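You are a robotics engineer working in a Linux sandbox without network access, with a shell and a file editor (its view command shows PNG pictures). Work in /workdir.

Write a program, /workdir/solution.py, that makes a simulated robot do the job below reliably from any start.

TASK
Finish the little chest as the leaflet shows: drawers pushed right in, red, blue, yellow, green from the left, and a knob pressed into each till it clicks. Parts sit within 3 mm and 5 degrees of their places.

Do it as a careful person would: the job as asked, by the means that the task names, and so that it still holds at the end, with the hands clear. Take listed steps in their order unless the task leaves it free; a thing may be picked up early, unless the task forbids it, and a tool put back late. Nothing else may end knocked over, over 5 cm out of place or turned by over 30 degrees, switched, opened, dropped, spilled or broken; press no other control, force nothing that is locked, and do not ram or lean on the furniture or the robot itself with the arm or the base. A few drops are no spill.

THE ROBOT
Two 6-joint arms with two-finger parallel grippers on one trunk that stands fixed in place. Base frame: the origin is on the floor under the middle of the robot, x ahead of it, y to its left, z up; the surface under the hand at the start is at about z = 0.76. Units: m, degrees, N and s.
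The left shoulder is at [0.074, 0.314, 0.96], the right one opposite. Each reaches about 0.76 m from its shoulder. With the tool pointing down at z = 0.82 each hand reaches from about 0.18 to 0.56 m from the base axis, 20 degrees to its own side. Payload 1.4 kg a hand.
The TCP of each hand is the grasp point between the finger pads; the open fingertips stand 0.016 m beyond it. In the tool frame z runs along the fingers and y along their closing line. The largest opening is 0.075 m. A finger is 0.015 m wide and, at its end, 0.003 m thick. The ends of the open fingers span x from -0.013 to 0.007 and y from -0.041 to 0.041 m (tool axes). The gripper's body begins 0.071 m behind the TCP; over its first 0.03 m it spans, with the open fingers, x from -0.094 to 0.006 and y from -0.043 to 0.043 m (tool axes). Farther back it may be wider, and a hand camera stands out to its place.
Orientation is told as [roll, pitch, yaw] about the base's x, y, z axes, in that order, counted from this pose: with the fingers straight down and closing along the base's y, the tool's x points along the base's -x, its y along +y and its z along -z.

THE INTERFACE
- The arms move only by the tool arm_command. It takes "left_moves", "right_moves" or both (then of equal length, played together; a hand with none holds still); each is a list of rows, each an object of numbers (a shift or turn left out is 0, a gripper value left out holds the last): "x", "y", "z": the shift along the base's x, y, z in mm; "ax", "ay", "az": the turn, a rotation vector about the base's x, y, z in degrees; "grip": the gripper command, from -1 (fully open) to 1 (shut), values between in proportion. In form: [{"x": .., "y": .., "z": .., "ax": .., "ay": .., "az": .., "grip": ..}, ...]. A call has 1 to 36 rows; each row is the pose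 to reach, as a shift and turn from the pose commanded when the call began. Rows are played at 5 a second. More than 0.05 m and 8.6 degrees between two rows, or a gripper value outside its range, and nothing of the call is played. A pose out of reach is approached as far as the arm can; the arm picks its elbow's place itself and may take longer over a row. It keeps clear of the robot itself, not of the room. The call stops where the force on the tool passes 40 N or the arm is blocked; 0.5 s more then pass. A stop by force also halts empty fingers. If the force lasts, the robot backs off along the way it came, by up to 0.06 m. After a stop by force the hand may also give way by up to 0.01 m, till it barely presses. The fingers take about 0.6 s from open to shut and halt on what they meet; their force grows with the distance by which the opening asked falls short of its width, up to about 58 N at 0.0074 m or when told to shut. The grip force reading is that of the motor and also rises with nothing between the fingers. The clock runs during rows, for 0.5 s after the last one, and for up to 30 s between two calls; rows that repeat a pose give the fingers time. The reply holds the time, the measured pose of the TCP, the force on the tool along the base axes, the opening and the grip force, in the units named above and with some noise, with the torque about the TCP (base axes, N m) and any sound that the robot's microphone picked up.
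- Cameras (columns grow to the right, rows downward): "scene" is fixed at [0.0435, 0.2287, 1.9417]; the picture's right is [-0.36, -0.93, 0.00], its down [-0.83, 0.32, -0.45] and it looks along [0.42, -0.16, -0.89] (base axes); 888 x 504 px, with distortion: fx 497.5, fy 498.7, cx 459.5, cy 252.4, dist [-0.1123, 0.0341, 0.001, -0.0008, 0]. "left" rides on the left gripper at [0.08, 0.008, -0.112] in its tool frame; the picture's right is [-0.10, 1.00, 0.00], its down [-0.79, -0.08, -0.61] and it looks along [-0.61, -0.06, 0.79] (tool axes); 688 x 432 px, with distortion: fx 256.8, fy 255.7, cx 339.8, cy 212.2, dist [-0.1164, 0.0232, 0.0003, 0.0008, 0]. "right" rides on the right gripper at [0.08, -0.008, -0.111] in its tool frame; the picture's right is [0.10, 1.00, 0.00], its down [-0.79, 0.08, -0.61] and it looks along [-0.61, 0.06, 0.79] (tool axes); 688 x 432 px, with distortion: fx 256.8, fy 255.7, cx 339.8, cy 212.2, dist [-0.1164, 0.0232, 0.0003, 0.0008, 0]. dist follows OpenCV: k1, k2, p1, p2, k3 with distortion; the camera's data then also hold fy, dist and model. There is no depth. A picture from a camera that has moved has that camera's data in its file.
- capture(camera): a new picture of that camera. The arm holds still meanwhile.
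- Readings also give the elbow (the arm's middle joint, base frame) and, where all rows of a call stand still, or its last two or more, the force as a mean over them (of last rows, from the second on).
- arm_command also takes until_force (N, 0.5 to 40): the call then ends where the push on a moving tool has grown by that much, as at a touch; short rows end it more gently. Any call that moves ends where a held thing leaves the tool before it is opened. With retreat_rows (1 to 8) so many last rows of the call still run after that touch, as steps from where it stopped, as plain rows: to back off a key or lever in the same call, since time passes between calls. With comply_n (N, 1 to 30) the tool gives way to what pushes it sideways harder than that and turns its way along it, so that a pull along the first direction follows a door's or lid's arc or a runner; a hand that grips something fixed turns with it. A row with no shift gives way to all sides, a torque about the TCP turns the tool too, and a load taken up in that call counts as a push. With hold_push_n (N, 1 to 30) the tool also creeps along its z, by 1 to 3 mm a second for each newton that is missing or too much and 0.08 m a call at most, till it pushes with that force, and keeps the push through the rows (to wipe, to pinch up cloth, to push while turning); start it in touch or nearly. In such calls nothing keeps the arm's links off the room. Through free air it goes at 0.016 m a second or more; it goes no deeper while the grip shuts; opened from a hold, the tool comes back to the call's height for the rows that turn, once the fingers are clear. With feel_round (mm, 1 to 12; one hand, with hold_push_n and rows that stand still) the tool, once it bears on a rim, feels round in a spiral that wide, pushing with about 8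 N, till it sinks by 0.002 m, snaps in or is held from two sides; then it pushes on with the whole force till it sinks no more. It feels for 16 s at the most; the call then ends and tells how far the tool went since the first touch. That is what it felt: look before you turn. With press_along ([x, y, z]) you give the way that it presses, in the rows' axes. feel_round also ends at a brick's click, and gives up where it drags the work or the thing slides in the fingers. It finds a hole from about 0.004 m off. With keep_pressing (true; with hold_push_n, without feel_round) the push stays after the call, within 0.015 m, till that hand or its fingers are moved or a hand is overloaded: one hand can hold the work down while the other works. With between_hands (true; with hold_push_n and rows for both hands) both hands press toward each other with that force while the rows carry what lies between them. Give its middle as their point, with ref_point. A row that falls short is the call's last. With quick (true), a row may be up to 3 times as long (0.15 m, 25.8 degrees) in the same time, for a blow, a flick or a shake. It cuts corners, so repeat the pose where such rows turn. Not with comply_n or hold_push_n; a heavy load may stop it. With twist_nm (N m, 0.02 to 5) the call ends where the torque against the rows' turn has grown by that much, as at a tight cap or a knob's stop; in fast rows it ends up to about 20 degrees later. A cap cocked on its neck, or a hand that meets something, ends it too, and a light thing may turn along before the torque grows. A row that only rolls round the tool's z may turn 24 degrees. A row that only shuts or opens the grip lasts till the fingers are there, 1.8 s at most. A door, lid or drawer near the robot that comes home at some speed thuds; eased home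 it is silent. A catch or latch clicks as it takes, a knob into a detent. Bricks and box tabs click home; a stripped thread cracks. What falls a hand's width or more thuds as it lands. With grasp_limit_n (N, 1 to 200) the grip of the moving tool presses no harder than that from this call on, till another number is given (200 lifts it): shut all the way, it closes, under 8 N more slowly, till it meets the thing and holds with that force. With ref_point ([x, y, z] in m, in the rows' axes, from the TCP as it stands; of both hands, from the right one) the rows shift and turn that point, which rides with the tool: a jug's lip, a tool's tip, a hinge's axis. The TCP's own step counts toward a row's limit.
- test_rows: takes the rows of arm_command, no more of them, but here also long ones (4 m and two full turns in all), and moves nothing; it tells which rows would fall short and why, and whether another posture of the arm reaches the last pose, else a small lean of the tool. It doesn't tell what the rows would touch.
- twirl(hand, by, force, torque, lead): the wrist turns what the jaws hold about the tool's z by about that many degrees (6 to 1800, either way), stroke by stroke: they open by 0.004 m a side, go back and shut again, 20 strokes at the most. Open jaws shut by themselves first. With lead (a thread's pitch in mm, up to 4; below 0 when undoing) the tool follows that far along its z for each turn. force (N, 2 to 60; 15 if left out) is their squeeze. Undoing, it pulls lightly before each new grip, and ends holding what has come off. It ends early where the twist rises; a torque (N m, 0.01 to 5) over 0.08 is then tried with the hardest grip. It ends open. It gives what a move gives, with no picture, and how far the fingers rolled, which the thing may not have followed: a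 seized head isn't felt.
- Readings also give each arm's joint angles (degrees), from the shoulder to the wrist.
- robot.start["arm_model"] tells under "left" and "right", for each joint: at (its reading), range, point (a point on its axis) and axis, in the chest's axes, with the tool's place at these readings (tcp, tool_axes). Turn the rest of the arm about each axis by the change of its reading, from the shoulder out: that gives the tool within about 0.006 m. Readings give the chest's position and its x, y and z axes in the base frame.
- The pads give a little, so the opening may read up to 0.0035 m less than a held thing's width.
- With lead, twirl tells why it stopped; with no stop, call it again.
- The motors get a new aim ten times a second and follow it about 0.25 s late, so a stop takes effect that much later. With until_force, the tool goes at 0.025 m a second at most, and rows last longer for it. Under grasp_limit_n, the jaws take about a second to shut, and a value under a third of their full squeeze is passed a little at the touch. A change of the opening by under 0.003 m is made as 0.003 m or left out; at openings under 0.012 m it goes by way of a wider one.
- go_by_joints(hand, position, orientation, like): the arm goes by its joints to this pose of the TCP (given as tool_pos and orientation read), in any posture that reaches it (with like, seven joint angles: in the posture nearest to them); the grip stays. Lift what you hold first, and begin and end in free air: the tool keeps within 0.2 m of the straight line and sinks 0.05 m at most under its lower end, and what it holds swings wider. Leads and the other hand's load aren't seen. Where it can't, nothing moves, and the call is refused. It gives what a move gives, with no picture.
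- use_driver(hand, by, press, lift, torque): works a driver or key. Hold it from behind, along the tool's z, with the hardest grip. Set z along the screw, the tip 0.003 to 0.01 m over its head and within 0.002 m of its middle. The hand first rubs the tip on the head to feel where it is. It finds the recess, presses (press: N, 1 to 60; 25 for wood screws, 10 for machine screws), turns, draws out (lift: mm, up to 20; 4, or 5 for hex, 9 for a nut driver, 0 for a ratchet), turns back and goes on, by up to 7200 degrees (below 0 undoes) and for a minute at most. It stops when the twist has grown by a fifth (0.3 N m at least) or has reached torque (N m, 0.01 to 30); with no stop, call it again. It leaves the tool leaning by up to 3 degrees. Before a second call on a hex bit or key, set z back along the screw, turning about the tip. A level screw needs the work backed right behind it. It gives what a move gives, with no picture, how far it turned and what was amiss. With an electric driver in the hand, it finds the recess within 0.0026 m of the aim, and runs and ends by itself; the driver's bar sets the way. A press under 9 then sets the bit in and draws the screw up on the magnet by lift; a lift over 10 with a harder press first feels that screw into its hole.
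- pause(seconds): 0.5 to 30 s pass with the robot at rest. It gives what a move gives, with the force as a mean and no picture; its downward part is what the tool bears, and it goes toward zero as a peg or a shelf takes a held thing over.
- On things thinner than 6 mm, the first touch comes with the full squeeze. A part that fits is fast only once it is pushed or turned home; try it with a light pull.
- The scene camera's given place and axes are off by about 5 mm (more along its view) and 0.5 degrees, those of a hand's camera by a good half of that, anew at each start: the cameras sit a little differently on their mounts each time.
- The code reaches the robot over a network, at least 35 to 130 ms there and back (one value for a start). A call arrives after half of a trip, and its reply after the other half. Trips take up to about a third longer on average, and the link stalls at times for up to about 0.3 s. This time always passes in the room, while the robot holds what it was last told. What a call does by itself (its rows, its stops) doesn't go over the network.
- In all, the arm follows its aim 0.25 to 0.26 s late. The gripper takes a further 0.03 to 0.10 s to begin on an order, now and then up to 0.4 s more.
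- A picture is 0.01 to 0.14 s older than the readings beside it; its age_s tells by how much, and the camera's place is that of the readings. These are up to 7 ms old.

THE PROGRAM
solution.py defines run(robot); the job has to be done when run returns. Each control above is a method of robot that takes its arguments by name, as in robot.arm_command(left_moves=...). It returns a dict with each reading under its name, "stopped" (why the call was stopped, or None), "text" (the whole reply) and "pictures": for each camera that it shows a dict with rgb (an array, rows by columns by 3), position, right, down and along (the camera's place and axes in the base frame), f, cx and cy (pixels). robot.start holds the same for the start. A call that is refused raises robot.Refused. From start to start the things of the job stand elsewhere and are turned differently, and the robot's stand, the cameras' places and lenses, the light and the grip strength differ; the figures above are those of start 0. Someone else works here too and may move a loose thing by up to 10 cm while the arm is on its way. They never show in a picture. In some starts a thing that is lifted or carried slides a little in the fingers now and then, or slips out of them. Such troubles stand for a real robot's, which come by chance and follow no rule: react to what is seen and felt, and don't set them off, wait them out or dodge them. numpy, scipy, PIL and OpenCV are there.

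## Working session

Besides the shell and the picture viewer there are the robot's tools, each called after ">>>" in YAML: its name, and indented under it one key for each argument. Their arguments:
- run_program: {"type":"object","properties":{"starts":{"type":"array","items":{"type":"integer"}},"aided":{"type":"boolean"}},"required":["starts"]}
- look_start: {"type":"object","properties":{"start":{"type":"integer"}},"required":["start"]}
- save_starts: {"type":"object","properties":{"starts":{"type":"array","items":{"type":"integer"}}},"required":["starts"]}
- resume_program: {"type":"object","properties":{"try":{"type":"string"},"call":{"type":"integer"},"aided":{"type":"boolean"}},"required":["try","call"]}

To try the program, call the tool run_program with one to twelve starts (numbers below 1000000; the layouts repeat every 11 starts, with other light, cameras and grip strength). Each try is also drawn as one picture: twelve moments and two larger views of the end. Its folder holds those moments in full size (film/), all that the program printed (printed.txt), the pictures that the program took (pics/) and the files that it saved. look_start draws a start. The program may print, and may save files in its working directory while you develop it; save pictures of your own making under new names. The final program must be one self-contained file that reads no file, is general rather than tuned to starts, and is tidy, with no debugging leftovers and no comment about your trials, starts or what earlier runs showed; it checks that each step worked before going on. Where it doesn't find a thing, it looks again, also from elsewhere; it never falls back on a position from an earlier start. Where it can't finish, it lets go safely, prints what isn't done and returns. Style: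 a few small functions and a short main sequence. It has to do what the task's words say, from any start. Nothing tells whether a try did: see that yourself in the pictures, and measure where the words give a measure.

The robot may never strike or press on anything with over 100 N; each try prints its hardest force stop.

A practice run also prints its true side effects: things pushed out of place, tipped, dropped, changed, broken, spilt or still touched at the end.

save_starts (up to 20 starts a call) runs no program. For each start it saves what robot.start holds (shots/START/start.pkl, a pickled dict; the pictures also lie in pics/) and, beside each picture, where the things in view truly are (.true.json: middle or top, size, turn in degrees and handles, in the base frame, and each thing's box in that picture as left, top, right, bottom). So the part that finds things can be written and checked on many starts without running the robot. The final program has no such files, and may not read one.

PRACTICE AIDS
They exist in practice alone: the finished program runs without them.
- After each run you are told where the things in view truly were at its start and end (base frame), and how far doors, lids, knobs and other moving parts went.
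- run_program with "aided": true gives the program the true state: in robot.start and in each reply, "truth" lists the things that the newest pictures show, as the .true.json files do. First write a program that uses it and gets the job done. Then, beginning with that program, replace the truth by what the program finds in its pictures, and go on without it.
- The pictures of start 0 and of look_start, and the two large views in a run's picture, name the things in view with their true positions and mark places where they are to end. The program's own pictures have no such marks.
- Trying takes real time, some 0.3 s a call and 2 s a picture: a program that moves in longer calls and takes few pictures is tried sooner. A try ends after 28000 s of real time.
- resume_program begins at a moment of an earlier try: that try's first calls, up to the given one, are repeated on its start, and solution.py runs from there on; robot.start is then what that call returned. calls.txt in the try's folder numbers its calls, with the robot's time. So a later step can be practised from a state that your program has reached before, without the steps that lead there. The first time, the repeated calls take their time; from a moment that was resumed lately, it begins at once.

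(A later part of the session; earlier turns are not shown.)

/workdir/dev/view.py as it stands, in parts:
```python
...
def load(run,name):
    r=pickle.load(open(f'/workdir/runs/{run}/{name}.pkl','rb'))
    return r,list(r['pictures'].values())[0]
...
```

View /workdir/v/a.png

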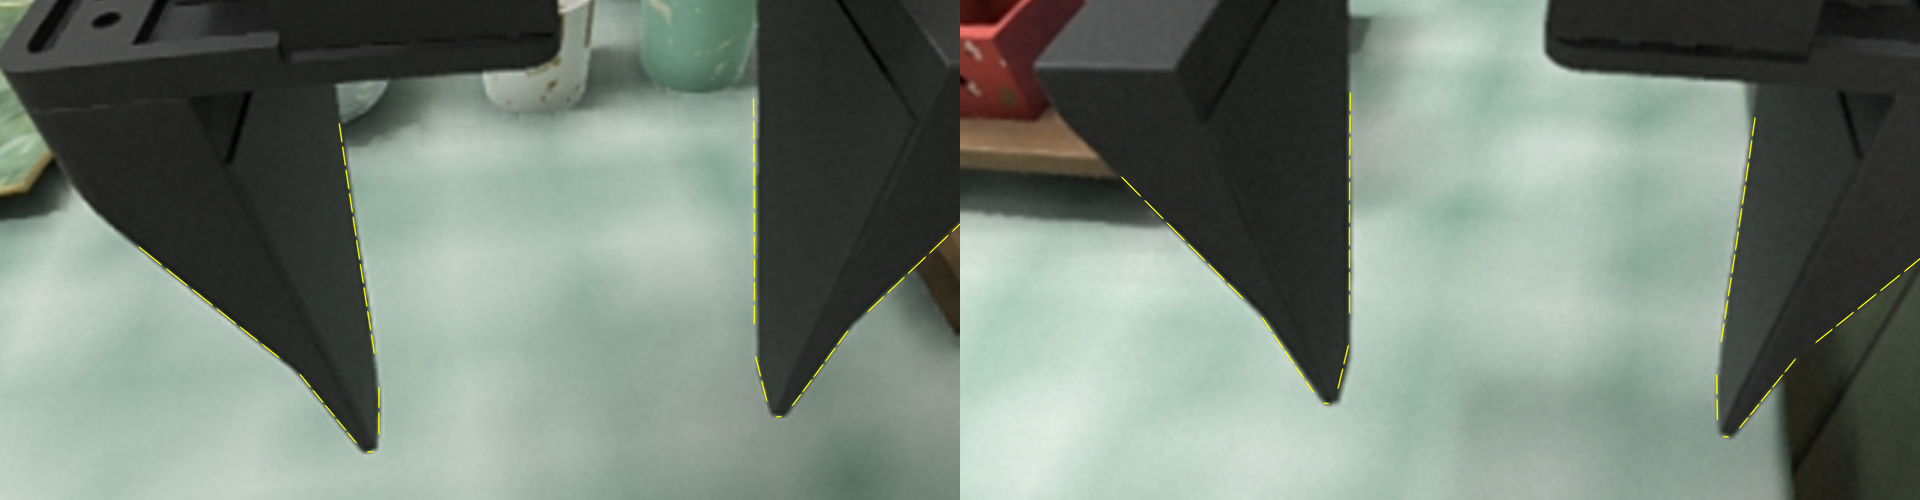

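```bash
cd /workdir/dev; cat > p1_base.py <<'EOF'
"""Finish the bead chest: four drawers into their bays, then a knob into each.

Lengths are in mm and angles in degrees; poses are 4 x 4 matrices. Unless told
otherwise they are in the chest's frame: its origin lies on the work board under
the middle of the chest's front, x points into the chest, y to the left, z up.
"""
import cv2
import numpy as np
from numpy.linalg import inv, norm
from scipy.spatial.transform import Rotation


class Trouble(Exception):
    """A step could not be done."""


# ------------------------------------------------------------------ geometry

def pose(at=(0, 0, 0), turn=(0, 0, 0)):
    """The pose at a place, turned by a rotation vector."""
    T = np.eye(4)
    T[:3, :3] = Rotation.from_rotvec(turn, degrees=True).as_matrix()
    T[:3, 3] = at
    return T


def turn_of(T):
    return Rotation.from_matrix(T[:3, :3]).as_rotvec(degrees=True)


def yaw_of(T):
    return np.degrees(np.arctan2(T[1, 0], T[0, 0]))


def apply(T, points):
    return np.asarray(points, float) @ T[:3, :3].T + T[:3, 3]


def gap(A, B):
    """The shift and turn (six numbers, outer axes) that lead from pose A to B."""
    return np.r_[B[:3, 3] - A[:3, 3], turn_of(B @ inv(A))]


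def moved(T, by):
    """Pose T after a shift and turn as gap gives them."""
    by = np.r_[by, 0, 0, 0][:6]
    return pose(T[:3, 3] + by[:3], by[3:]) @ pose(turn=turn_of(T))


def tool(at, tilt, yaw=0):
    """A tool pose whose fingers lean forward by tilt from straight down."""
    return pose(at, (0, 0, yaw)) @ pose(turn=(0, 180 - tilt, 0))

EOF
cat > p4_arm.py <<'EOF'

# ---------------------------------------------------------------------- arms

FRICTION_LAG = np.array([0.30, 0.70, 0.55, 0.42, 0.50, 0.40])   # by how much each joint trails


class Joints:
    """The kinematics of one arm, in the base frame."""

    def __init__(self, start, side):
        model = start["arm_model"][side]
        used = [i for i, axis in enumerate(model["axis"]) if norm(axis) > 0.5]
        trunk = np.array(start["chest position"]) * 1000
        self.rest = np.array(model["at"])[used]
        self.low, self.high = np.array(model["range"])[used].T
        self.points = np.array(model["point"])[used] * 1000 + trunk
        self.axes = np.array([model["axis"][i] / norm(model["axis"][i]) for i in used])
        self.tip = pose(np.array(model["tcp"]) * 1000 + trunk,
                        turn_of(np.array(model["tool_axes"]).T))

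    def forward(self, angles):
        """The tool's pose, and its motion per degree of each joint."""
        turns = Rotation.from_rotvec(self.axes * (angles - self.rest)[:, None], degrees=True)
        R, shift, points, axes = np.eye(3), np.zeros(3), [], []
        for point, axis, turn in zip(self.points, self.axes, turns.as_matrix()):
            points.append(R @ point + shift)
            axes.append(R @ axis)
            R, shift = R @ turn, shift + R @ (point - turn @ point)
        T = np.vstack([np.c_[R, shift], [0, 0, 0, 1]]) @ self.tip
        return T, np.c_[np.radians(np.cross(axes, T[:3, 3] - points)), axes].T

    def inverse(self, target, angles=None):
        """Joint angles for a pose, and by how many mm they fall short of it."""
        angles = self.rest if angles is None else angles
        weight = np.array([1, 1, 1, 4, 4, 4])
        for _ in range(40):
            T, jacobian = self.forward(angles)
            miss, J = gap(T, target) * weight, jacobian * weight[:, None]
            if norm(miss) < 0.01:
                break
            step = np.linalg.solve(J.T @ J + 0.02 * np.eye(6), J.T @ miss)
            angles = np.clip(angles + step / max(1, abs(step).max() / 15), self.low, self.high)
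        return angles, norm(miss)


class Arm:
    """One arm, moved by its own readings, with the joints' friction made up for."""

    def __init__(self, robot, side):
        self.robot, self.side = robot, side
        self.joints = Joints(robot.start, side)
        self.angles = self.joints.rest
        self.lag = np.zeros(6)
        self.note(robot.start)

    def note(self, reply):
        self.reply = reply
        angles = Rotation.from_euler("xyz", reply[self.side + "_orientation"], degrees=True)
        at = np.array(reply[self.side + "_tool_pos"]) * 1000
        self.reading = pose(at, angles.as_rotvec(degrees=True)) @ tool((0, 0, 0), 0)
        self.angles = self.joints.inverse(self.reading, self.angles)[0]
        self.opening = reply[self.side + "_grip_width"] * 1000
        self.force = np.array(reply[self.side + "_contact_force"])

    def play(self, rows, **options):
        self.note(self.robot.arm_command(**{self.side + "_moves": rows}, **options))
        return self.reply

    def follow(self, path, opening=None, **options):
        """Play a path of readings to reach; each joint is led by its lag."""
        before, course = self.angles, [self.angles]
        for target in path:
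            course.append(self.joints.inverse(target, course[-1])[0])
        aim = self.joints.forward(before + self.lag)[0]
        lead, last, rows = np.zeros(6), before, []
        for angles in course[1:]:
            going = abs(angles - last) > 0.04
            lead = np.where(going, FRICTION_LAG * np.sign(angles - last), lead)
            last = np.where(going, angles, last)
            shift = gap(aim, self.joints.forward(angles + lead)[0])
            rows.append(dict(zip(("x", "y", "z", "ax", "ay", "az"), shift.round(3).tolist())))
            if opening is not None:
                rows[-1]["grip"] = 1 - opening / 37.5
        self.play(rows, **options)
        self.lag = np.clip(course[-1] + lead - self.angles, -FRICTION_LAG, FRICTION_LAG)
        self.lag = np.where((self.angles - before) * lead > 0.15 * FRICTION_LAG, lead, self.lag)
        return self.reply
EOF
cat > e3.py <<'EOF'

import pickle
def line(a,T,step=25):
    g=gap(a.reading,T); n=int(max(1,np.ceil(norm(g[:3])/step),np.ceil(norm(g[3:])/5)))
    return [moved(a.reading,g*i/n) for i in range(1,n+1)]
def run(robot):
    rng=np.random.default_rng(1); log=[]
    arms=[Arm(robot,'right'),Arm(robot,'left')]
    for a in arms:
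        a.follow(line(a,moved(a.reading,(0,0,90))))
        a.follow(line(a,tool((320,400 if a.side=='left' else -350,970),30)))
    for a in arms:
        s=1 if a.side=='left' else -1
        for base in ((410,s*60,900),(400,-s*50,900)):
            T0=tool(base,48); a.follow(line(a,T0)); print('long',gap(a.reading,T0).round(1))
            E=[]
            for k in range(10):
                T=moved(T0,rng.normal(size=3)*(3 if k%2 else 10)); e=[]
                for it in range(4):
                    q0,l0=a.angles,a.lag
                    a.follow(line(a,T,10)); g=gap(a.reading,T); e.append([norm(g[:3]),norm(g[3:])])
                    log.append((a.side,q0,l0,a.joints.inverse(T,q0)[0],a.angles))
                E.append(e)
            E=np.array(E); print(a.side,base,'mean',E.mean(0).T.round(2).tolist(),'max',E.max(0)[:,0].round(2))
        a.follow(line(a,tool((320,400 if a.side=='left' else -350,970),30)))
    pickle.dump(log,open('log.pkl','wb'))
EOF
cat p1_base.py p4_arm.py e3.py > ../solution.py
```

```text
(no output)
```

>>> run_program:
  starts: [7,9]

```text
start 7: the program ran to its end; ended at 159 s after 170 calls; force stops 0; side effects: none; picture: runs/005_start7/film.png
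truly, at the start (base frame, m): red drawer middle [0.418, -0.22, 0.821], turned -90.0 degrees; blue drawer middle [0.418, -0.305, 0.821], turned -90.0 degrees; yellow drawer middle [0.418, 0.18, 0.821], turned -90.0 degrees; green drawer middle [0.418, 0.265, 0.821], turned -90.0 degrees; drawer knob middle [0.518, 0.255, 0.832], turned -90.0 degrees; drawer knob middle [0.518, 0.19, 0.832], turned -90.0 degrees; drawer knob middle [0.518, -0.23, 0.832], turned -90.0 degrees; drawer knob middle [0.518, -0.295, 0.832], turned -90.0 degrees; mixing cup middle [0.582, 0.358, 0.795], turned -90.0 degrees; paint cup middle [0.57, 0.45, 0.79], turned -90.0 degrees; drying box door middle [0.651, -0.226, 0.887], turned to 0.0 degrees (shut 0.0, open 110.0); drying box knob middle [0.644, -0.404, 0.84], turned to -35.0 degrees (shut -35.0, open 35.0); chest work board middle [0.455, -0.02, 0.805], turned -90.0 degrees; small chest middle [0.495, -0.02, 0.834], turned -90.0 degrees; bead bowl middle [0.7, 0.34, 0.783], turned -90.0 degrees; glue bowl middle [0.57, 0.565, 0.78], turned -90.0 degrees
truly, at the end (base frame, m): red drawer middle [0.418, -0.22, 0.821], turned -90.0 degrees; blue drawer middle [0.418, -0.305, 0.821], turned -90.0 degrees; yellow drawer middle [0.418, 0.18, 0.821], turned -90.0 degrees; green drawer middle [0.418, 0.265, 0.821], turned -90.0 degrees; drawer knob middle [0.518, 0.255, 0.832], turned -90.0 degrees; drawer knob middle [0.518, 0.19, 0.832], turned -90.0 degrees; drawer knob middle [0.518, -0.23, 0.832], turned -90.0 degrees; drawer knob middle [0.518, -0.295, 0.832], turned -90.0 degrees; paint cup middle [0.57, 0.45, 0.79], turned -90.0 degrees; mixing cup middle [0.582, 0.358, 0.795], turned -90.0 degrees; drying box plug middle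 [0.57, -0.598, 0.92], turned -180.0 degrees; drying box knob middle [0.644, -0.404, 0.84], turned to -35.0 degrees (shut -35.0, open 35.0); glue bowl middle [0.57, 0.565, 0.78], turned -90.0 degrees; drying box door middle [0.651, -0.226, 0.887], turned to 0.0 degrees (shut 0.0, open 110.0); small chest middle [0.495, -0.02, 0.834], turned -90.0 degrees; chest work board middle [0.455, -0.02, 0.805], turned -90.0 degrees
truly, parts that move: drying box door turns from 0 (shut) to 110 (open) degrees: 0 at the start, 0 to 0 on the way, 0 at the end; drying box knob turns from -35 (shut) to 35 (open) degrees: -35 at the start, -35 to -35 on the way, -35 at the end
long [-1.  -1.4  0.7 -0.3 -0.3  0.4]
right (410, -60, 900) mean [[2.26, 1.97, 1.96, 2.5], [0.36, 0.43, 0.48, 0.52]] max [3.86 2.79 5.77 5.89]
long [ 0.6 -1.7 -2.2 -0.3  0.2 -0.4]
right (400, 50, 900) mean [[2.04, 2.06, 2.3, 3.0], [0.42, 0.42, 0.55, 0.61]] max [4.73 3.15 4.47 5.05]
long [-1.9  2.3  0.2  0.  -0.2 -0.3]
left (410, 60, 900) mean [[3.02, 1.66, 2.12, 2.07], [0.45, 0.49, 0.61, 0.57]] max [6.52 3.25 2.7  3.54]
long [ 1.8  0.1  0.2  0.1 -0.1  0.1]
left (400, -50, 900) mean [[3.25, 2.45, 2.43, 2.62], [0.57, 0.54, 0.38, 0.56]] max [5.05 5.63 3.42 4.82]

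start 9: the program ran to its end; ended at 158 s after 170 calls; force stops 0; side effects: none; picture: runs/005_start9/film.png
truly, at the start (base frame, m): red drawer middle [0.418, -0.22, 0.821], turned -90.0 degrees; blue drawer middle [0.418, -0.305, 0.821], turned -90.0 degrees; yellow drawer middle [0.418, 0.18, 0.821], turned -90.0 degrees; green drawer middle [0.418, 0.265, 0.821], turned -90.0 degrees; drawer knob middle [0.518, 0.255, 0.832], turned -90.0 degrees; drawer knob middle [0.518, 0.19, 0.832], turned -90.0 degrees; drawer knob middle [0.518, -0.23, 0.832], turned -90.0 degrees; drawer knob middle [0.518, -0.295, 0.832], turned -90.0 degrees; mixing cup middle [0.582, 0.358, 0.795], turned -90.0 degrees; paint cup middle [0.57, 0.45, 0.79], turned -90.0 degrees; drying box door middle [0.651, -0.226, 0.887], turned to 0.0 degrees (shut 0.0, open 110.0); drying box knob middle [0.644, -0.404, 0.84], turned to -35.0 degrees (shut -35.0, open 35.0); chest work board middle [0.455, -0.02, 0.805], turned -90.0 degrees; small chest middle [0.495, -0.02, 0.834], turned -90.0 degrees; bead bowl middle [0.7, 0.34, 0.783], turned -90.0 degrees; glue bowl middle [0.57, 0.565, 0.78], turned -90.0 degrees
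truly, at the end (base frame, m): red drawer middle [0.418, -0.22, 0.821], turned -90.0 degrees; blue drawer middle [0.418, -0.305, 0.821], turned -90.0 degrees; yellow drawer middle [0.418, 0.18, 0.821], turned -90.0 degrees; green drawer middle [0.418, 0.265, 0.821], turned -90.0 degrees; drawer knob middle [0.518, 0.255, 0.832], turned -90.0 degrees; drawer knob middle [0.518, 0.19, 0.832], turned -90.0 degrees; drawer knob middle [0.518, -0.23, 0.832], turned -90.0 degrees; drawer knob middle [0.518, -0.295, 0.832], turned -90.0 degrees; paint cup middle [0.57, 0.45, 0.79], turned -90.0 degrees; mixing cup middle [0.582, 0.358, 0.795], turned -90.0 degrees; drying box plug middle [0.57, -0.598, 0.92], turned -180.0 degrees; drying box knob middle [0.644, -0.404, 0.84], turned to -35.0 degrees (shut -35.0, open 35.0); glue bowl middle [0.57, 0.565, 0.78], turned -90.0 degrees; drying box door middle [0.651, -0.226, 0.887], turned to 0.0 degrees (shut 0.0, open 110.0); drying box cord middle [0.622, -0.54, 0.791]; small chest middle [0.495, -0.02, 0.834], turned -90.0 degrees
truly, parts that move: drying box door turns from 0 (shut) to 110 (open) degrees: 0 at the start, 0 to 0 on the way, 0 at the end; drying box knob turns from -35 (shut) to 35 (open) degrees: -35 at the start, -35 to -35 on the way, -35 at the end
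long [ 0.6 -1.2  0.3  0.3 -0.5 -0. ]
right (410, -60, 900) mean [[2.64, 2.55, 2.25, 2.69], [0.66, 0.76, 0.72, 0.73]] max [4.51 7.79 4.95 5.01]
long [ 3.7 -1.3 -3.2 -0.5  0.1  0.3]
right (400, 50, 900) mean [[3.12, 2.73, 3.08, 3.02], [0.7, 0.56, 0.84, 0.83]] max [5.38 4.02 6.72 8.55]
long [-3.1 -0.6  3.4  0.1 -0.2 -0.5]
left (410, 60, 900) mean [[2.38, 2.32, 2.44, 2.74], [0.52, 0.52, 0.56, 0.67]] max [4.18 3.82 4.19 4.04]
long [ 0.6 -1.6  4.4  0.   0.   0. ]
left (400, -50, 900) mean [[3.44, 3.97, 3.27, 3.46], [0.62, 0.72, 0.59, 0.62]] max [7.26 6.36 4.87 5.21]
```

```bash
cd /workdir/dev; python3 - <<'EOF'
import pickle,numpy as np
F=np.array([0.30, 0.70, 0.55, 0.42, 0.50, 0.40])
for run in ('005_start7','005_start9'):
  log=pickle.load(open(f'/workdir/runs/{run}/log.pkl','rb'))
  for side in ('right','left'):
    L=[l for l in log if l[0]==side]
    q0,l0,qt,q1=[np.array([l[i] for l in L]) for i in (1,2,3,4)]
    want=qt-q0; got=q1-q0; s=np.sign(want); over=(got-want)*s
    print(run,side)
    for j in range(6):
        rev=(l0[:,j]*s[:,j]<-.5*F[j]); same=(l0[:,j]*s[:,j]>.5*F[j]); big=abs(want[:,j])>.6; go=abs(want[:,j])>.04
        f=lambda k: '%5.2f+-%4.2f (%2d)'%(over[k,j].mean(),over[k,j].std(),k.sum()) if k.any() else ' '*16
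        print('  j',j,'rev small',f(rev&go&~big),'rev big',f(rev&big),'same small',f(same&go&~big),'same big',f(same&big),'still',f(~go))
log=pickle.load(open(f'/workdir/runs/005_start7/log.pkl','rb'))
for l in log[:16]: print((l[3]-l[1]).round(2),(l[4]-l[1]).round(2))
EOF
```

```text
005_start7 right
  j 0 rev small  0.18+-0.10 (46) rev big  0.23+-0.03 ( 2) same small  0.06+-0.11 (11) same big -0.06+-0.12 ( 6) still -0.04+-0.12 ( 9)
  j 1 rev small  0.01+-0.08 (20) rev big  0.10+-0.09 ( 4) same small  0.08+-0.10 (13) same big -0.04+-0.19 ( 5) still -0.02+-0.05 (22)
  j 2 rev small  0.19+-0.27 (29) rev big  0.27+-0.35 ( 9) same small  0.16+-0.20 (11) same big -0.09+-0.33 (13) still  0.03+-0.22 (12)
  j 3 rev small  0.36+-0.31 (33) rev big  0.13+-0.43 (17) same small  0.14+-0.29 (17) same big -0.07+-0.26 ( 6) still  0.06+-0.19 ( 5)
  j 4 rev small  0.30+-0.16 (51) rev big  0.20+-0.17 ( 9) same small  0.12+-0.20 (13) same big -0.18+-0.00 ( 1) still -0.04+-0.20 ( 5)
  j 5 rev small  0.26+-0.17 (46) rev big  0.32+-0.12 ( 4) same small  0.08+-0.10 ( 4) same big -0.04+-0.08 ( 2) still  0.02+-0.10 (15)
005_start7 left
  j 0 rev small  0.16+-0.08 (43) rev big  0.16+-0.19 ( 4) same small  0.12+-0.13 ( 6) same big  0.22+-0.03 ( 2) still -0.01+-0.11 (15)
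  j 1 rev small  0.02+-0.17 (26) rev big  0.11+-0.34 ( 6) same small  0.18+-0.15 (18) same big  0.10+-0.17 ( 6) still -0.01+-0.06 (14)
  j 2 rev small  0.23+-0.22 (35) rev big  0.16+-0.33 (15) same small  0.17+-0.23 (14) same big  0.06+-0.16 ( 4) still  0.00+-0.10 ( 6)
  j 3 rev small  0.31+-0.26 (31) rev big  0.48+-0.36 (27) same small  0.29+-0.24 ( 9) same big  0.28+-0.37 ( 7) still  0.09+-0.08 ( 4)
  j 4 rev small  0.37+-0.22 (45) rev big  0.49+-0.20 (12) same small  0.08+-0.14 (13) same big  0.28+-0.00 ( 1) still -0.09+-0.14 ( 5)
  j 5 rev small  0.28+-0.19 (39) rev big  0.43+-0.13 ( 5) same small  0.03+-0.18 (14) same big  0.02+-0.21 ( 3) still -0.02+-0.08 (12)
005_start9 right
  j 0 rev small  0.17+-0.11 (35) rev big  0.14+-0.12 ( 5) same small  0.02+-0.13 (13) same big -0.00+-0.06 ( 4) still -0.02+-0.10 (14)
  j 1 rev small  0.10+-0.20 (33) rev big -0.04+-0.29 ( 7) same small  0.32+-0.15 (14) same big  0.02+-0.24 ( 6) still -0.03+-0.07 (11)
  j 2 rev small  0.24+-0.38 (30) rev big  0.23+-0.36 (19) same small  0.33+-0.24 (17) same big -0.03+-0.32 ( 7) still -0.08+-0.28 ( 5)
  j 3 rev small  0.28+-0.35 (36) rev big  0.41+-0.29 (17) same small  0.24+-0.27 (12) same big -0.27+-0.34 ( 4) still  0.07+-0.25 ( 7)
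  j 4 rev small  0.36+-0.25 (54) rev big  0.42+-0.11 ( 9) same small  0.07+-0.16 ( 6) same big  0.06+-0.08 ( 2) still -0.07+-0.12 ( 5)
  j 5 rev small  0.39+-0.24 (48) rev big  0.42+-0.17 (16) same small  0.11+-0.15 ( 9) same big  0.06+-0.08 ( 3) still  0.01+-0.11 ( 2)
005_start9 left
  j 0 rev small  0.18+-0.10 (48) rev big  0.03+-0.20 ( 4) same small  0.10+-0.17 (12) same big  0.06+-0.12 ( 4) still  0.00+-0.10 ( 8)
  j 1 rev small  0.03+-0.17 (31) rev big -0.02+-0.28 ( 8) same small  0.17+-0.19 (20) same big  0.13+-0.33 ( 6) still -0.03+-0.04 ( 9)
  j 2 rev small  0.29+-0.34 (28) rev big  0.34+-0.45 (20) same small  0.24+-0.26 (13) same big  0.10+-0.43 ( 9) still -0.09+-0.09 ( 6)
  j 3 rev small  0.31+-0.33 (28) rev big  0.42+-0.41 (17) same small  0.23+-0.33 (17) same big  0.04+-0.39 (10) still -0.10+-0.36 ( 6)
  j 4 rev small  0.37+-0.20 (50) rev big  0.41+-0.22 (16) same small  0.07+-0.14 ( 7) same big                  still  0.00+-0.13 ( 4)
  j 5 rev small  0.31+-0.16 (42) rev big  0.29+-0.24 ( 9) same small  0.09+-0.20 (11) same big -0.13+-0.02 ( 2) still -0.07+-0.13 (10)
[ 0.61  0.82 -1.93  1.03  0.44 -0.1 ] [ 0.49  0.57 -1.58  0.91  0.25 -0.53]
[ 0.12  0.25 -0.35  0.11  0.19  0.42] [ 0.27  0.33 -0.64  0.56  0.51  0.71]
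[-0.15 -0.09  0.29 -0.44 -0.32 -0.29] [-0.41 -0.05  0.33 -0.88 -0.62 -0.58]
[ 0.26 -0.04 -0.04  0.44  0.3   0.29] [0.46 0.06 0.02 0.37 0.79 0.47]
[-0.02 -1.71  2.48 -0.77 -0.37 -0.02] [-0.17 -1.43  2.78 -1.13 -0.81 -0.13]
[ 0.15 -0.28 -0.3   0.36  0.43  0.11] [ 0.15 -0.44 -0.38  0.72  0.6   0.18]
[-0.    0.16  0.07 -0.36 -0.17 -0.07] [-0.06  0.3   0.08 -0.67 -0.38 -0.19]
[ 0.06 -0.15 -0.01  0.31  0.2   0.12] [ 0.08 -0.2   0.02  0.8   0.45  0.11]
[ 0.5   0.07 -0.69  0.41  0.08  0.5 ] [ 0.62  0.1  -0.06  0.08  0.33  0.55]
[-0.12 -0.03 -0.63  0.33 -0.25 -0.05] [-0.37 -0.02 -0.79  0.33 -0.63 -0.3 ]
[ 0.25 -0.    0.16 -0.    0.38  0.25] [ 0.31 -0.09  0.43 -0.43  0.44  0.43]
[-0.06  0.09 -0.28  0.42 -0.06 -0.18] [-0.35  0.12 -0.68  0.09 -0.26 -0.54]
[-1.09  0.2   0.75 -0.89 -0.67 -0.89] [-0.83  0.22  0.72 -1.15 -0.49 -0.93]
[-0.27 -0.02  0.03  0.27 -0.18  0.03] [-0.51 -0.01  0.03  0.68 -0.74  0.08]
[ 0.25 -0.01  0.   -0.41  0.56 -0.04] [ 0.4  -0.04  0.01 -0.76  0.98 -0.07]
[-0.15  0.03 -0.01  0.35 -0.43  0.02] [-0.27  0.05 -0.08  0.62 -0.7   0.19]
```

```bash
cd /workdir/dev; cat > e4.py <<'EOF'

import pickle
def line(a,T,step=25):
    g=gap(a.reading,T); n=int(max(1,np.ceil(norm(g[:3])/step),np.ceil(norm(g[3:])/5)))
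    return [moved(a.reading,g*i/n) for i in range(1,n+1)]
def jrows(a,offs):
    aim=a.joints.forward(a.angles)[0]
    a.play([dict(zip(("x", "y", "z", "ax", "ay", "az"), gap(aim,a.joints.forward(a.angles+o)[0]).round(3).tolist())) for o in offs])
def comp(a,T,scale,n,dead):
    F=FRICTION_LAG*scale; q0=a.angles; e=a.joints.inverse(T,q0)[0]-q0
    lead=np.where(abs(e)>dead,F*np.sign(e),0); d=np.where(abs(e)>dead,e,0)+lead-a.lag
    jrows(a,[d*(.5-.5*np.cos(np.pi*i/n)) for i in range(1,n+1)])
    a.lag=np.clip(a.lag+d-(a.angles-q0),-F,F)
    a.lag=np.where((a.angles-q0)*lead>.15*F,lead,a.lag)
def dither(a,T,amp,n,rep):
    e=a.joints.inverse(T,a.angles)[0]-a.angles
    F=FRICTION_LAG*[1,1,-1,1,1,1]
    jrows(a,[e+F*amp*(1-i/n*.8)*(-1)**i for i in range(n) for _ in range(rep)]+[e])
def run(robot):
    rng=np.random.default_rng(1); log=[]
    a=Arm(robot,'right')
    a.follow(line(a,moved(a.reading,(0,0,90))))
    T0=tool((410,-20,900),48); a.follow(line(a,T0))
    S={'c.6 n1':lambda T:comp(a,T,.6,1,.04),'c.6 n5':lambda T:comp(a,T,.6,5,.08),'c.8 n10':lambda T:comp(a,T,.8,10,.08),'c.3 n4':lambda T:comp(a,T,.3,4,.06),
       'd1.6 16x1':lambda T:dither(a,T,1.6,16,1),'d2.5 24x1':lambda T:dither(a,T,2.5,24,1),'d1.5 12x2':lambda T:dither(a,T,1.5,12,2)}
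    for name,f in S.items():
        E=[]
        for k in range(10):
            T=moved(T0,rng.normal(size=3)*(3 if k%2 else 8)); e=[]
            for it in range(4):
                f(T); g=gap(a.reading,T); e.append([norm(g[:3]),norm(g[1:3]),norm(g[3:])])
            E.append(e)
        E=np.array(E); print(name,'3d/yz/rot',E.mean(0).T.round(2).tolist(),'max',E.max(0)[:,0].round(1))
EOF
cat p1_base.py p4_arm.py e4.py > ../solution.py
```

```text
(no output)
```

>>> run_program:
  starts: [9]

```text
start 9: the program ran to its end; ended at 864 s after 282 calls; force stops 0; side effects: none; picture: runs/006_start9/film.png
truly, at the start (base frame, m): red drawer middle [0.418, -0.22, 0.821], turned -90.0 degrees; blue drawer middle [0.418, -0.305, 0.821], turned -90.0 degrees; yellow drawer middle [0.418, 0.18, 0.821], turned -90.0 degrees; green drawer middle [0.418, 0.265, 0.821], turned -90.0 degrees; drawer knob middle [0.518, 0.255, 0.832], turned -90.0 degrees; drawer knob middle [0.518, 0.19, 0.832], turned -90.0 degrees; drawer knob middle [0.518, -0.23, 0.832], turned -90.0 degrees; drawer knob middle [0.518, -0.295, 0.832], turned -90.0 degrees; mixing cup middle [0.582, 0.358, 0.795], turned -90.0 degrees; paint cup middle [0.57, 0.45, 0.79], turned -90.0 degrees; drying box door middle [0.651, -0.226, 0.887], turned to 0.0 degrees (shut 0.0, open 110.0); drying box knob middle [0.644, -0.404, 0.84], turned to -35.0 degrees (shut -35.0, open 35.0); chest work board middle [0.455, -0.02, 0.805], turned -90.0 degrees; small chest middle [0.495, -0.02, 0.834], turned -90.0 degrees; bead bowl middle [0.7, 0.34, 0.783], turned -90.0 degrees; glue bowl middle [0.57, 0.565, 0.78], turned -90.0 degrees
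truly, at the end (base frame, m): red drawer middle [0.418, -0.22, 0.821], turned -90.0 degrees; blue drawer middle [0.418, -0.305, 0.821], turned -90.0 degrees; yellow drawer middle [0.418, 0.18, 0.821], turned -90.0 degrees; green drawer middle [0.418, 0.265, 0.821], turned -90.0 degrees; drawer knob middle [0.518, 0.255, 0.832], turned -90.0 degrees; drawer knob middle [0.518, 0.19, 0.832], turned -90.0 degrees; drawer knob middle [0.518, -0.23, 0.832], turned -90.0 degrees; drawer knob middle [0.518, -0.295, 0.832], turned -90.0 degrees; small chest middle [0.495, -0.02, 0.834], turned -90.0 degrees; chest work board middle [0.455, -0.02, 0.805], turned -90.0 degrees; mixing cup middle [0.582, 0.358, 0.795], turned -90.0 degrees; paint cup middle [0.57, 0.45, 0.79], turned -90.0 degrees; drying box door middle [0.651, -0.226, 0.887], turned to 0.0 degrees (shut 0.0, open 110.0); bead bowl middle [0.7, 0.34, 0.783], turned -90.0 degrees; glue bowl middle [0.57, 0.565, 0.78], turned -90.0 degrees; bead jar lid middle [0.72, 0.46, 0.847], turned -90.0 degrees
truly, parts that move: drying box door turns from 0 (shut) to 110 (open) degrees: 0 at the start, 0 to 0 on the way, 0 at the end; drying box knob turns from -35 (shut) to 35 (open) degrees: -35 at the start, -35 to -35 on the way, -35 at the end
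c.6 n1 3d/yz/rot [[2.78, 1.58, 1.84, 1.51], [2.41, 1.3, 1.57, 1.26], [0.45, 0.31, 0.3, 0.37]] max [5.4 4.2 4.9 2.4]
c.6 n5 3d/yz/rot [[2.97, 1.48, 1.22, 1.49], [2.74, 1.3, 0.85, 1.19], [0.46, 0.21, 0.28, 0.29]] max [5.5 2.8 2.  2.7]
c.8 n10 3d/yz/rot [[2.46, 2.4, 1.87, 1.81], [2.33, 2.06, 1.61, 1.54], [0.46, 0.41, 0.37, 0.33]] max [5.  4.6 4.2 4.5]
c.3 n4 3d/yz/rot [[4.17, 2.05, 1.96, 1.28], [3.59, 1.85, 1.72, 1.03], [0.43, 0.32, 0.25, 0.29]] max [9.1 5.8 4.7 3.4]
d1.6 16x1 3d/yz/rot [[1.55, 1.32, 1.27, 1.6], [1.26, 1.16, 1.15, 1.31], [0.26, 0.24, 0.23, 0.25]] max [3.  2.1 2.2 3.6]
d2.5 24x1 3d/yz/rot [[1.34, 1.51, 1.44, 1.59], [1.15, 1.09, 1.13, 1.31], [0.27, 0.31, 0.26, 0.27]] max [2.4 2.1 2.8 3.2]
d1.5 12x2 3d/yz/rot [[1.53, 1.4, 1.97, 1.8], [1.35, 1.15, 1.66, 1.68], [0.22, 0.23, 0.28, 0.25]] max [3.1 3.6 3.2 2.8]
```

```bash
cd /workdir; ls -la . dev runs v | head -120; cat dev/p1_base.py; cat dev/p4_arm.py
```

```text
.:
total 40
drwxr-xr-x  8 agent agent 4096 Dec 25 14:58 .
drwxr-xr-x 22 root  root  4096 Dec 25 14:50 ..
drwxr-xr-x  2 agent agent 4096 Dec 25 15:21 dev
drwxr-xr-x  2 agent agent 4096 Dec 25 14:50 pics
drwxr-xr-x  8 agent agent 4096 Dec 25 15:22 runs
drwxr-xr-x 22 agent agent 4096 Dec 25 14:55 shots
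-rw-r--r--  1 agent agent 7529 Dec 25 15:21 solution.py
drwxr-xr-x  3 agent agent 4096 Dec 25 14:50 start0
drwxr-xr-x  2 agent agent 4096 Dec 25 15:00 v

dev:
total 104
drwxr-xr-x 2 agent agent 4096 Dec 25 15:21 .
drwxr-xr-x 8 agent agent 4096 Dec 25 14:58 ..
-rw-r--r-- 1 agent agent 1268 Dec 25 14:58 e1.py
-rw-r--r-- 1 agent agent  715 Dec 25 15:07 e2.py
-rw-r--r-- 1 agent agent 1279 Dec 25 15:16 e3.py
-rw-r--r-- 1 agent agent 1780 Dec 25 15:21 e4.py
-rw-r--r-- 1 agent agent 1538 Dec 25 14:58 kin.py
-rw-r--r-- 1 agent agent 1503 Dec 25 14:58 lib0.py
-rw-r--r-- 1 agent agent 1265 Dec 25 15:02 m1.py
-rw-r--r-- 1 agent agent  960 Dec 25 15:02 m2.py
-rw-r--r-- 1 agent agent  771 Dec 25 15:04 m3.py
-rw-r--r-- 1 agent agent 2135 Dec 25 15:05 m4.py
-rw-r--r-- 1 agent agent 2795 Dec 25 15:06 m5.py
-rw-r--r-- 1 agent agent  996 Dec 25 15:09 m6.py
-rw-r--r-- 1 agent agent 1352 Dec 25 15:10 m7.py
-rw-r--r-- 1 agent agent 1032 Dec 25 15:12 m8.py
-rw-r--r-- 1 agent agent 1868 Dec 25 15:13 m9.py
-rw-r--r-- 1 agent agent 1545 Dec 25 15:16 p1_base.py
-rw-r--r-- 1 agent agent 4204 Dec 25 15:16 p4_arm.py
-rw-r--r-- 1 agent agent 1937 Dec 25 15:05 poses3.pkl
-rw-r--r-- 1 agent agent 1937 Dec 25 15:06 poses3b.pkl
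-rw-r--r-- 1 agent agent  652 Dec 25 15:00 view.py
-rw-r--r-- 1 agent agent 1186 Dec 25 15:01 vis0.py
-rw-r--r-- 1 agent agent 7557 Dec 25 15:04 vis1.py

runs:
total 32
drwxr-xr-x 8 agent agent 4096 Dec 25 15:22 .
drwxr-xr-x 8 agent agent 4096 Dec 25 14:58 ..
drwxr-xr-x 3 agent agent 4096 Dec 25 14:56 002_start1
drwxr-xr-x 4 agent agent 4096 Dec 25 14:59 003_start7
drwxr-xr-x 4 agent agent 4096 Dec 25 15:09 004_start7
drwxr-xr-x 4 agent agent 4096 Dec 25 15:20 005_start7
drwxr-xr-x 4 agent agent 4096 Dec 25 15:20 005_start9
drwxr-xr-x 4 agent agent 4096 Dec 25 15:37 006_start9

v:
total 15360
drwxr-xr-x 2 agent agent    4096 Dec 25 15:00 .
drwxr-xr-x 8 agent agent    4096 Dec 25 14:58 ..
-rw-r--r-- 1 agent agent  787284 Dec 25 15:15 a.png
-rw-r--r-- 1 agent agent 1403704 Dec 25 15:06 b.png
-rw-r--r-- 1 agent agent 3949011 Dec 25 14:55 m0.png
-rw-r--r-- 1 agent agent 4103189 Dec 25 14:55 m12.png
-rw-r--r-- 1 agent agent 1340917 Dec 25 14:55 m18.png
-rw-r--r-- 1 agent agent 4124525 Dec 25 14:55 m6.png
"""Finish the bead chest: four drawers into their bays, then a knob into each.

Lengths are in mm and angles in degrees; poses are 4 x 4 matrices. Unless told
otherwise they are in the chest's frame: its origin lies on the work board under
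the middle of the chest's front, x points into the chest, y to the left, z up.
"""
import cv2
import numpy as np
from numpy.linalg import inv, norm
from scipy.spatial.transform import Rotation


class Trouble(Exception):
    """A step could not be done."""


# ------------------------------------------------------------------ geometry

def pose(at=(0, 0, 0), turn=(0, 0, 0)):
    """The pose at a place, turned by a rotation vector."""
    T = np.eye(4)
    T[:3, :3] = Rotation.from_rotvec(turn, degrees=True).as_matrix()
    T[:3, 3] = at
    return T


def turn_of(T):
    return Rotation.from_matrix(T[:3, :3]).as_rotvec(degrees=True)


def yaw_of(T):
    return np.degrees(np.arctan2(T[1, 0], T[0, 0]))


def apply(T, points):
    return np.asarray(points, float) @ T[:3, :3].T + T[:3, 3]


def gap(A, B):
    """The shift and turn (six numbers, outer axes) that lead from pose A to B."""
    return np.r_[B[:3, 3] - A[:3, 3], turn_of(B @ inv(A))]


def moved(T, by):
    """Pose T after a shift and turn as gap gives them."""
    by = np.r_[by, 0, 0, 0][:6]
    return pose(T[:3, 3] + by[:3], by[3:]) @ pose(turn=turn_of(T))


def tool(at, tilt, yaw=0):
    """A tool pose whose fingers lean forward by tilt from straight down."""
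    return pose(at, (0, 0, yaw)) @ pose(turn=(0, 180 - tilt, 0))


# ---------------------------------------------------------------------- arms

FRICTION_LAG = np.array([0.30, 0.70, 0.55, 0.42, 0.50, 0.40])   # by how much each joint trails


class Joints:
    """The kinematics of one arm, in the base frame."""

    def __init__(self, start, side):
        model = start["arm_model"][side]
        used = [i for i, axis in enumerate(model["axis"]) if norm(axis) > 0.5]
        trunk = np.array(start["chest position"]) * 1000
        self.rest = np.array(model["at"])[used]
        self.low, self.high = np.array(model["range"])[used].T
        self.points = np.array(model["point"])[used] * 1000 + trunk
        self.axes = np.array([model["axis"][i] / norm(model["axis"][i]) for i in used])
        self.tip = pose(np.array(model["tcp"]) * 1000 + trunk,
                        turn_of(np.array(model["tool_axes"]).T))

    def forward(self, angles):
        """The tool's pose, and its motion per degree of each joint."""
        turns = Rotation.from_rotvec(self.axes * (angles - self.rest)[:, None], degrees=True)
        R, shift, points, axes = np.eye(3), np.zeros(3), [], []
        for point, axis, turn in zip(self.points, self.axes, turns.as_matrix()):
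            points.append(R @ point + shift)
            axes.append(R @ axis)
            R, shift = R @ turn, shift + R @ (point - turn @ point)
        T = np.vstack([np.c_[R, shift], [0, 0, 0, 1]]) @ self.tip
        return T, np.c_[np.radians(np.cross(axes, T[:3, 3] - points)), axes].T

    def inverse(self, target, angles=None):
        """Joint angles for a pose, and by how many mm they fall short of it."""
        angles = self.rest if angles is None else angles
        weight = np.array([1, 1, 1, 4, 4, 4])
        for _ in range(40):
            T, jacobian = self.forward(angles)
            miss, J = gap(T, target) * weight, jacobian * weight[:, None]
            if norm(miss) < 0.01:
                break
            step = np.linalg.solve(J.T @ J + 0.02 * np.eye(6), J.T @ miss)
            angles = np.clip(angles + step / max(1, abs(step).max() / 15), self.low, self.high)
        return angles, norm(miss)


class Arm:
    """One arm, moved by its own readings, with the joints' friction made up for."""

    def __init__(self, robot, side):
        self.robot, self.side = robot, side
        self.joints = Joints(robot.start, side)
        self.angles = self.joints.rest
        self.lag = np.zeros(6)
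        self.note(robot.start)

    def note(self, reply):
        self.reply = reply
        angles = Rotation.from_euler("xyz", reply[self.side + "_orientation"], degrees=True)
        at = np.array(reply[self.side + "_tool_pos"]) * 1000
        self.reading = pose(at, angles.as_rotvec(degrees=True)) @ tool((0, 0, 0), 0)
        self.angles = self.joints.inverse(self.reading, self.angles)[0]
        self.opening = reply[self.side + "_grip_width"] * 1000
        self.force = np.array(reply[self.side + "_contact_force"])

    def play(self, rows, **options):
        self.note(self.robot.arm_command(**{self.side + "_moves": rows}, **options))
        return self.reply

    def follow(self, path, opening=None, **options):
        """Play a path of readings to reach; each joint is led by its lag."""
        before, course = self.angles, [self.angles]
        for target in path:
            course.append(self.joints.inverse(target, course[-1])[0])
        aim = self.joints.forward(before + self.lag)[0]
        lead, last, rows = np.zeros(6), before, []
        for angles in course[1:]:
            going = abs(angles - last) > 0.04
            lead = np.where(going, FRICTION_LAG * np.sign(angles - last), lead)
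            last = np.where(going, angles, last)
            shift = gap(aim, self.joints.forward(angles + lead)[0])
            rows.append(dict(zip(("x", "y", "z", "ax", "ay", "az"), shift.round(3).tolist())))
            if opening is not None:
                rows[-1]["grip"] = 1 - opening / 37.5
        self.play(rows, **options)
        self.lag = np.clip(course[-1] + lead - self.angles, -FRICTION_LAG, FRICTION_LAG)
        self.lag = np.where((self.angles - before) * lead > 0.15 * FRICTION_LAG, lead, self.lag)
        return self.reply
```

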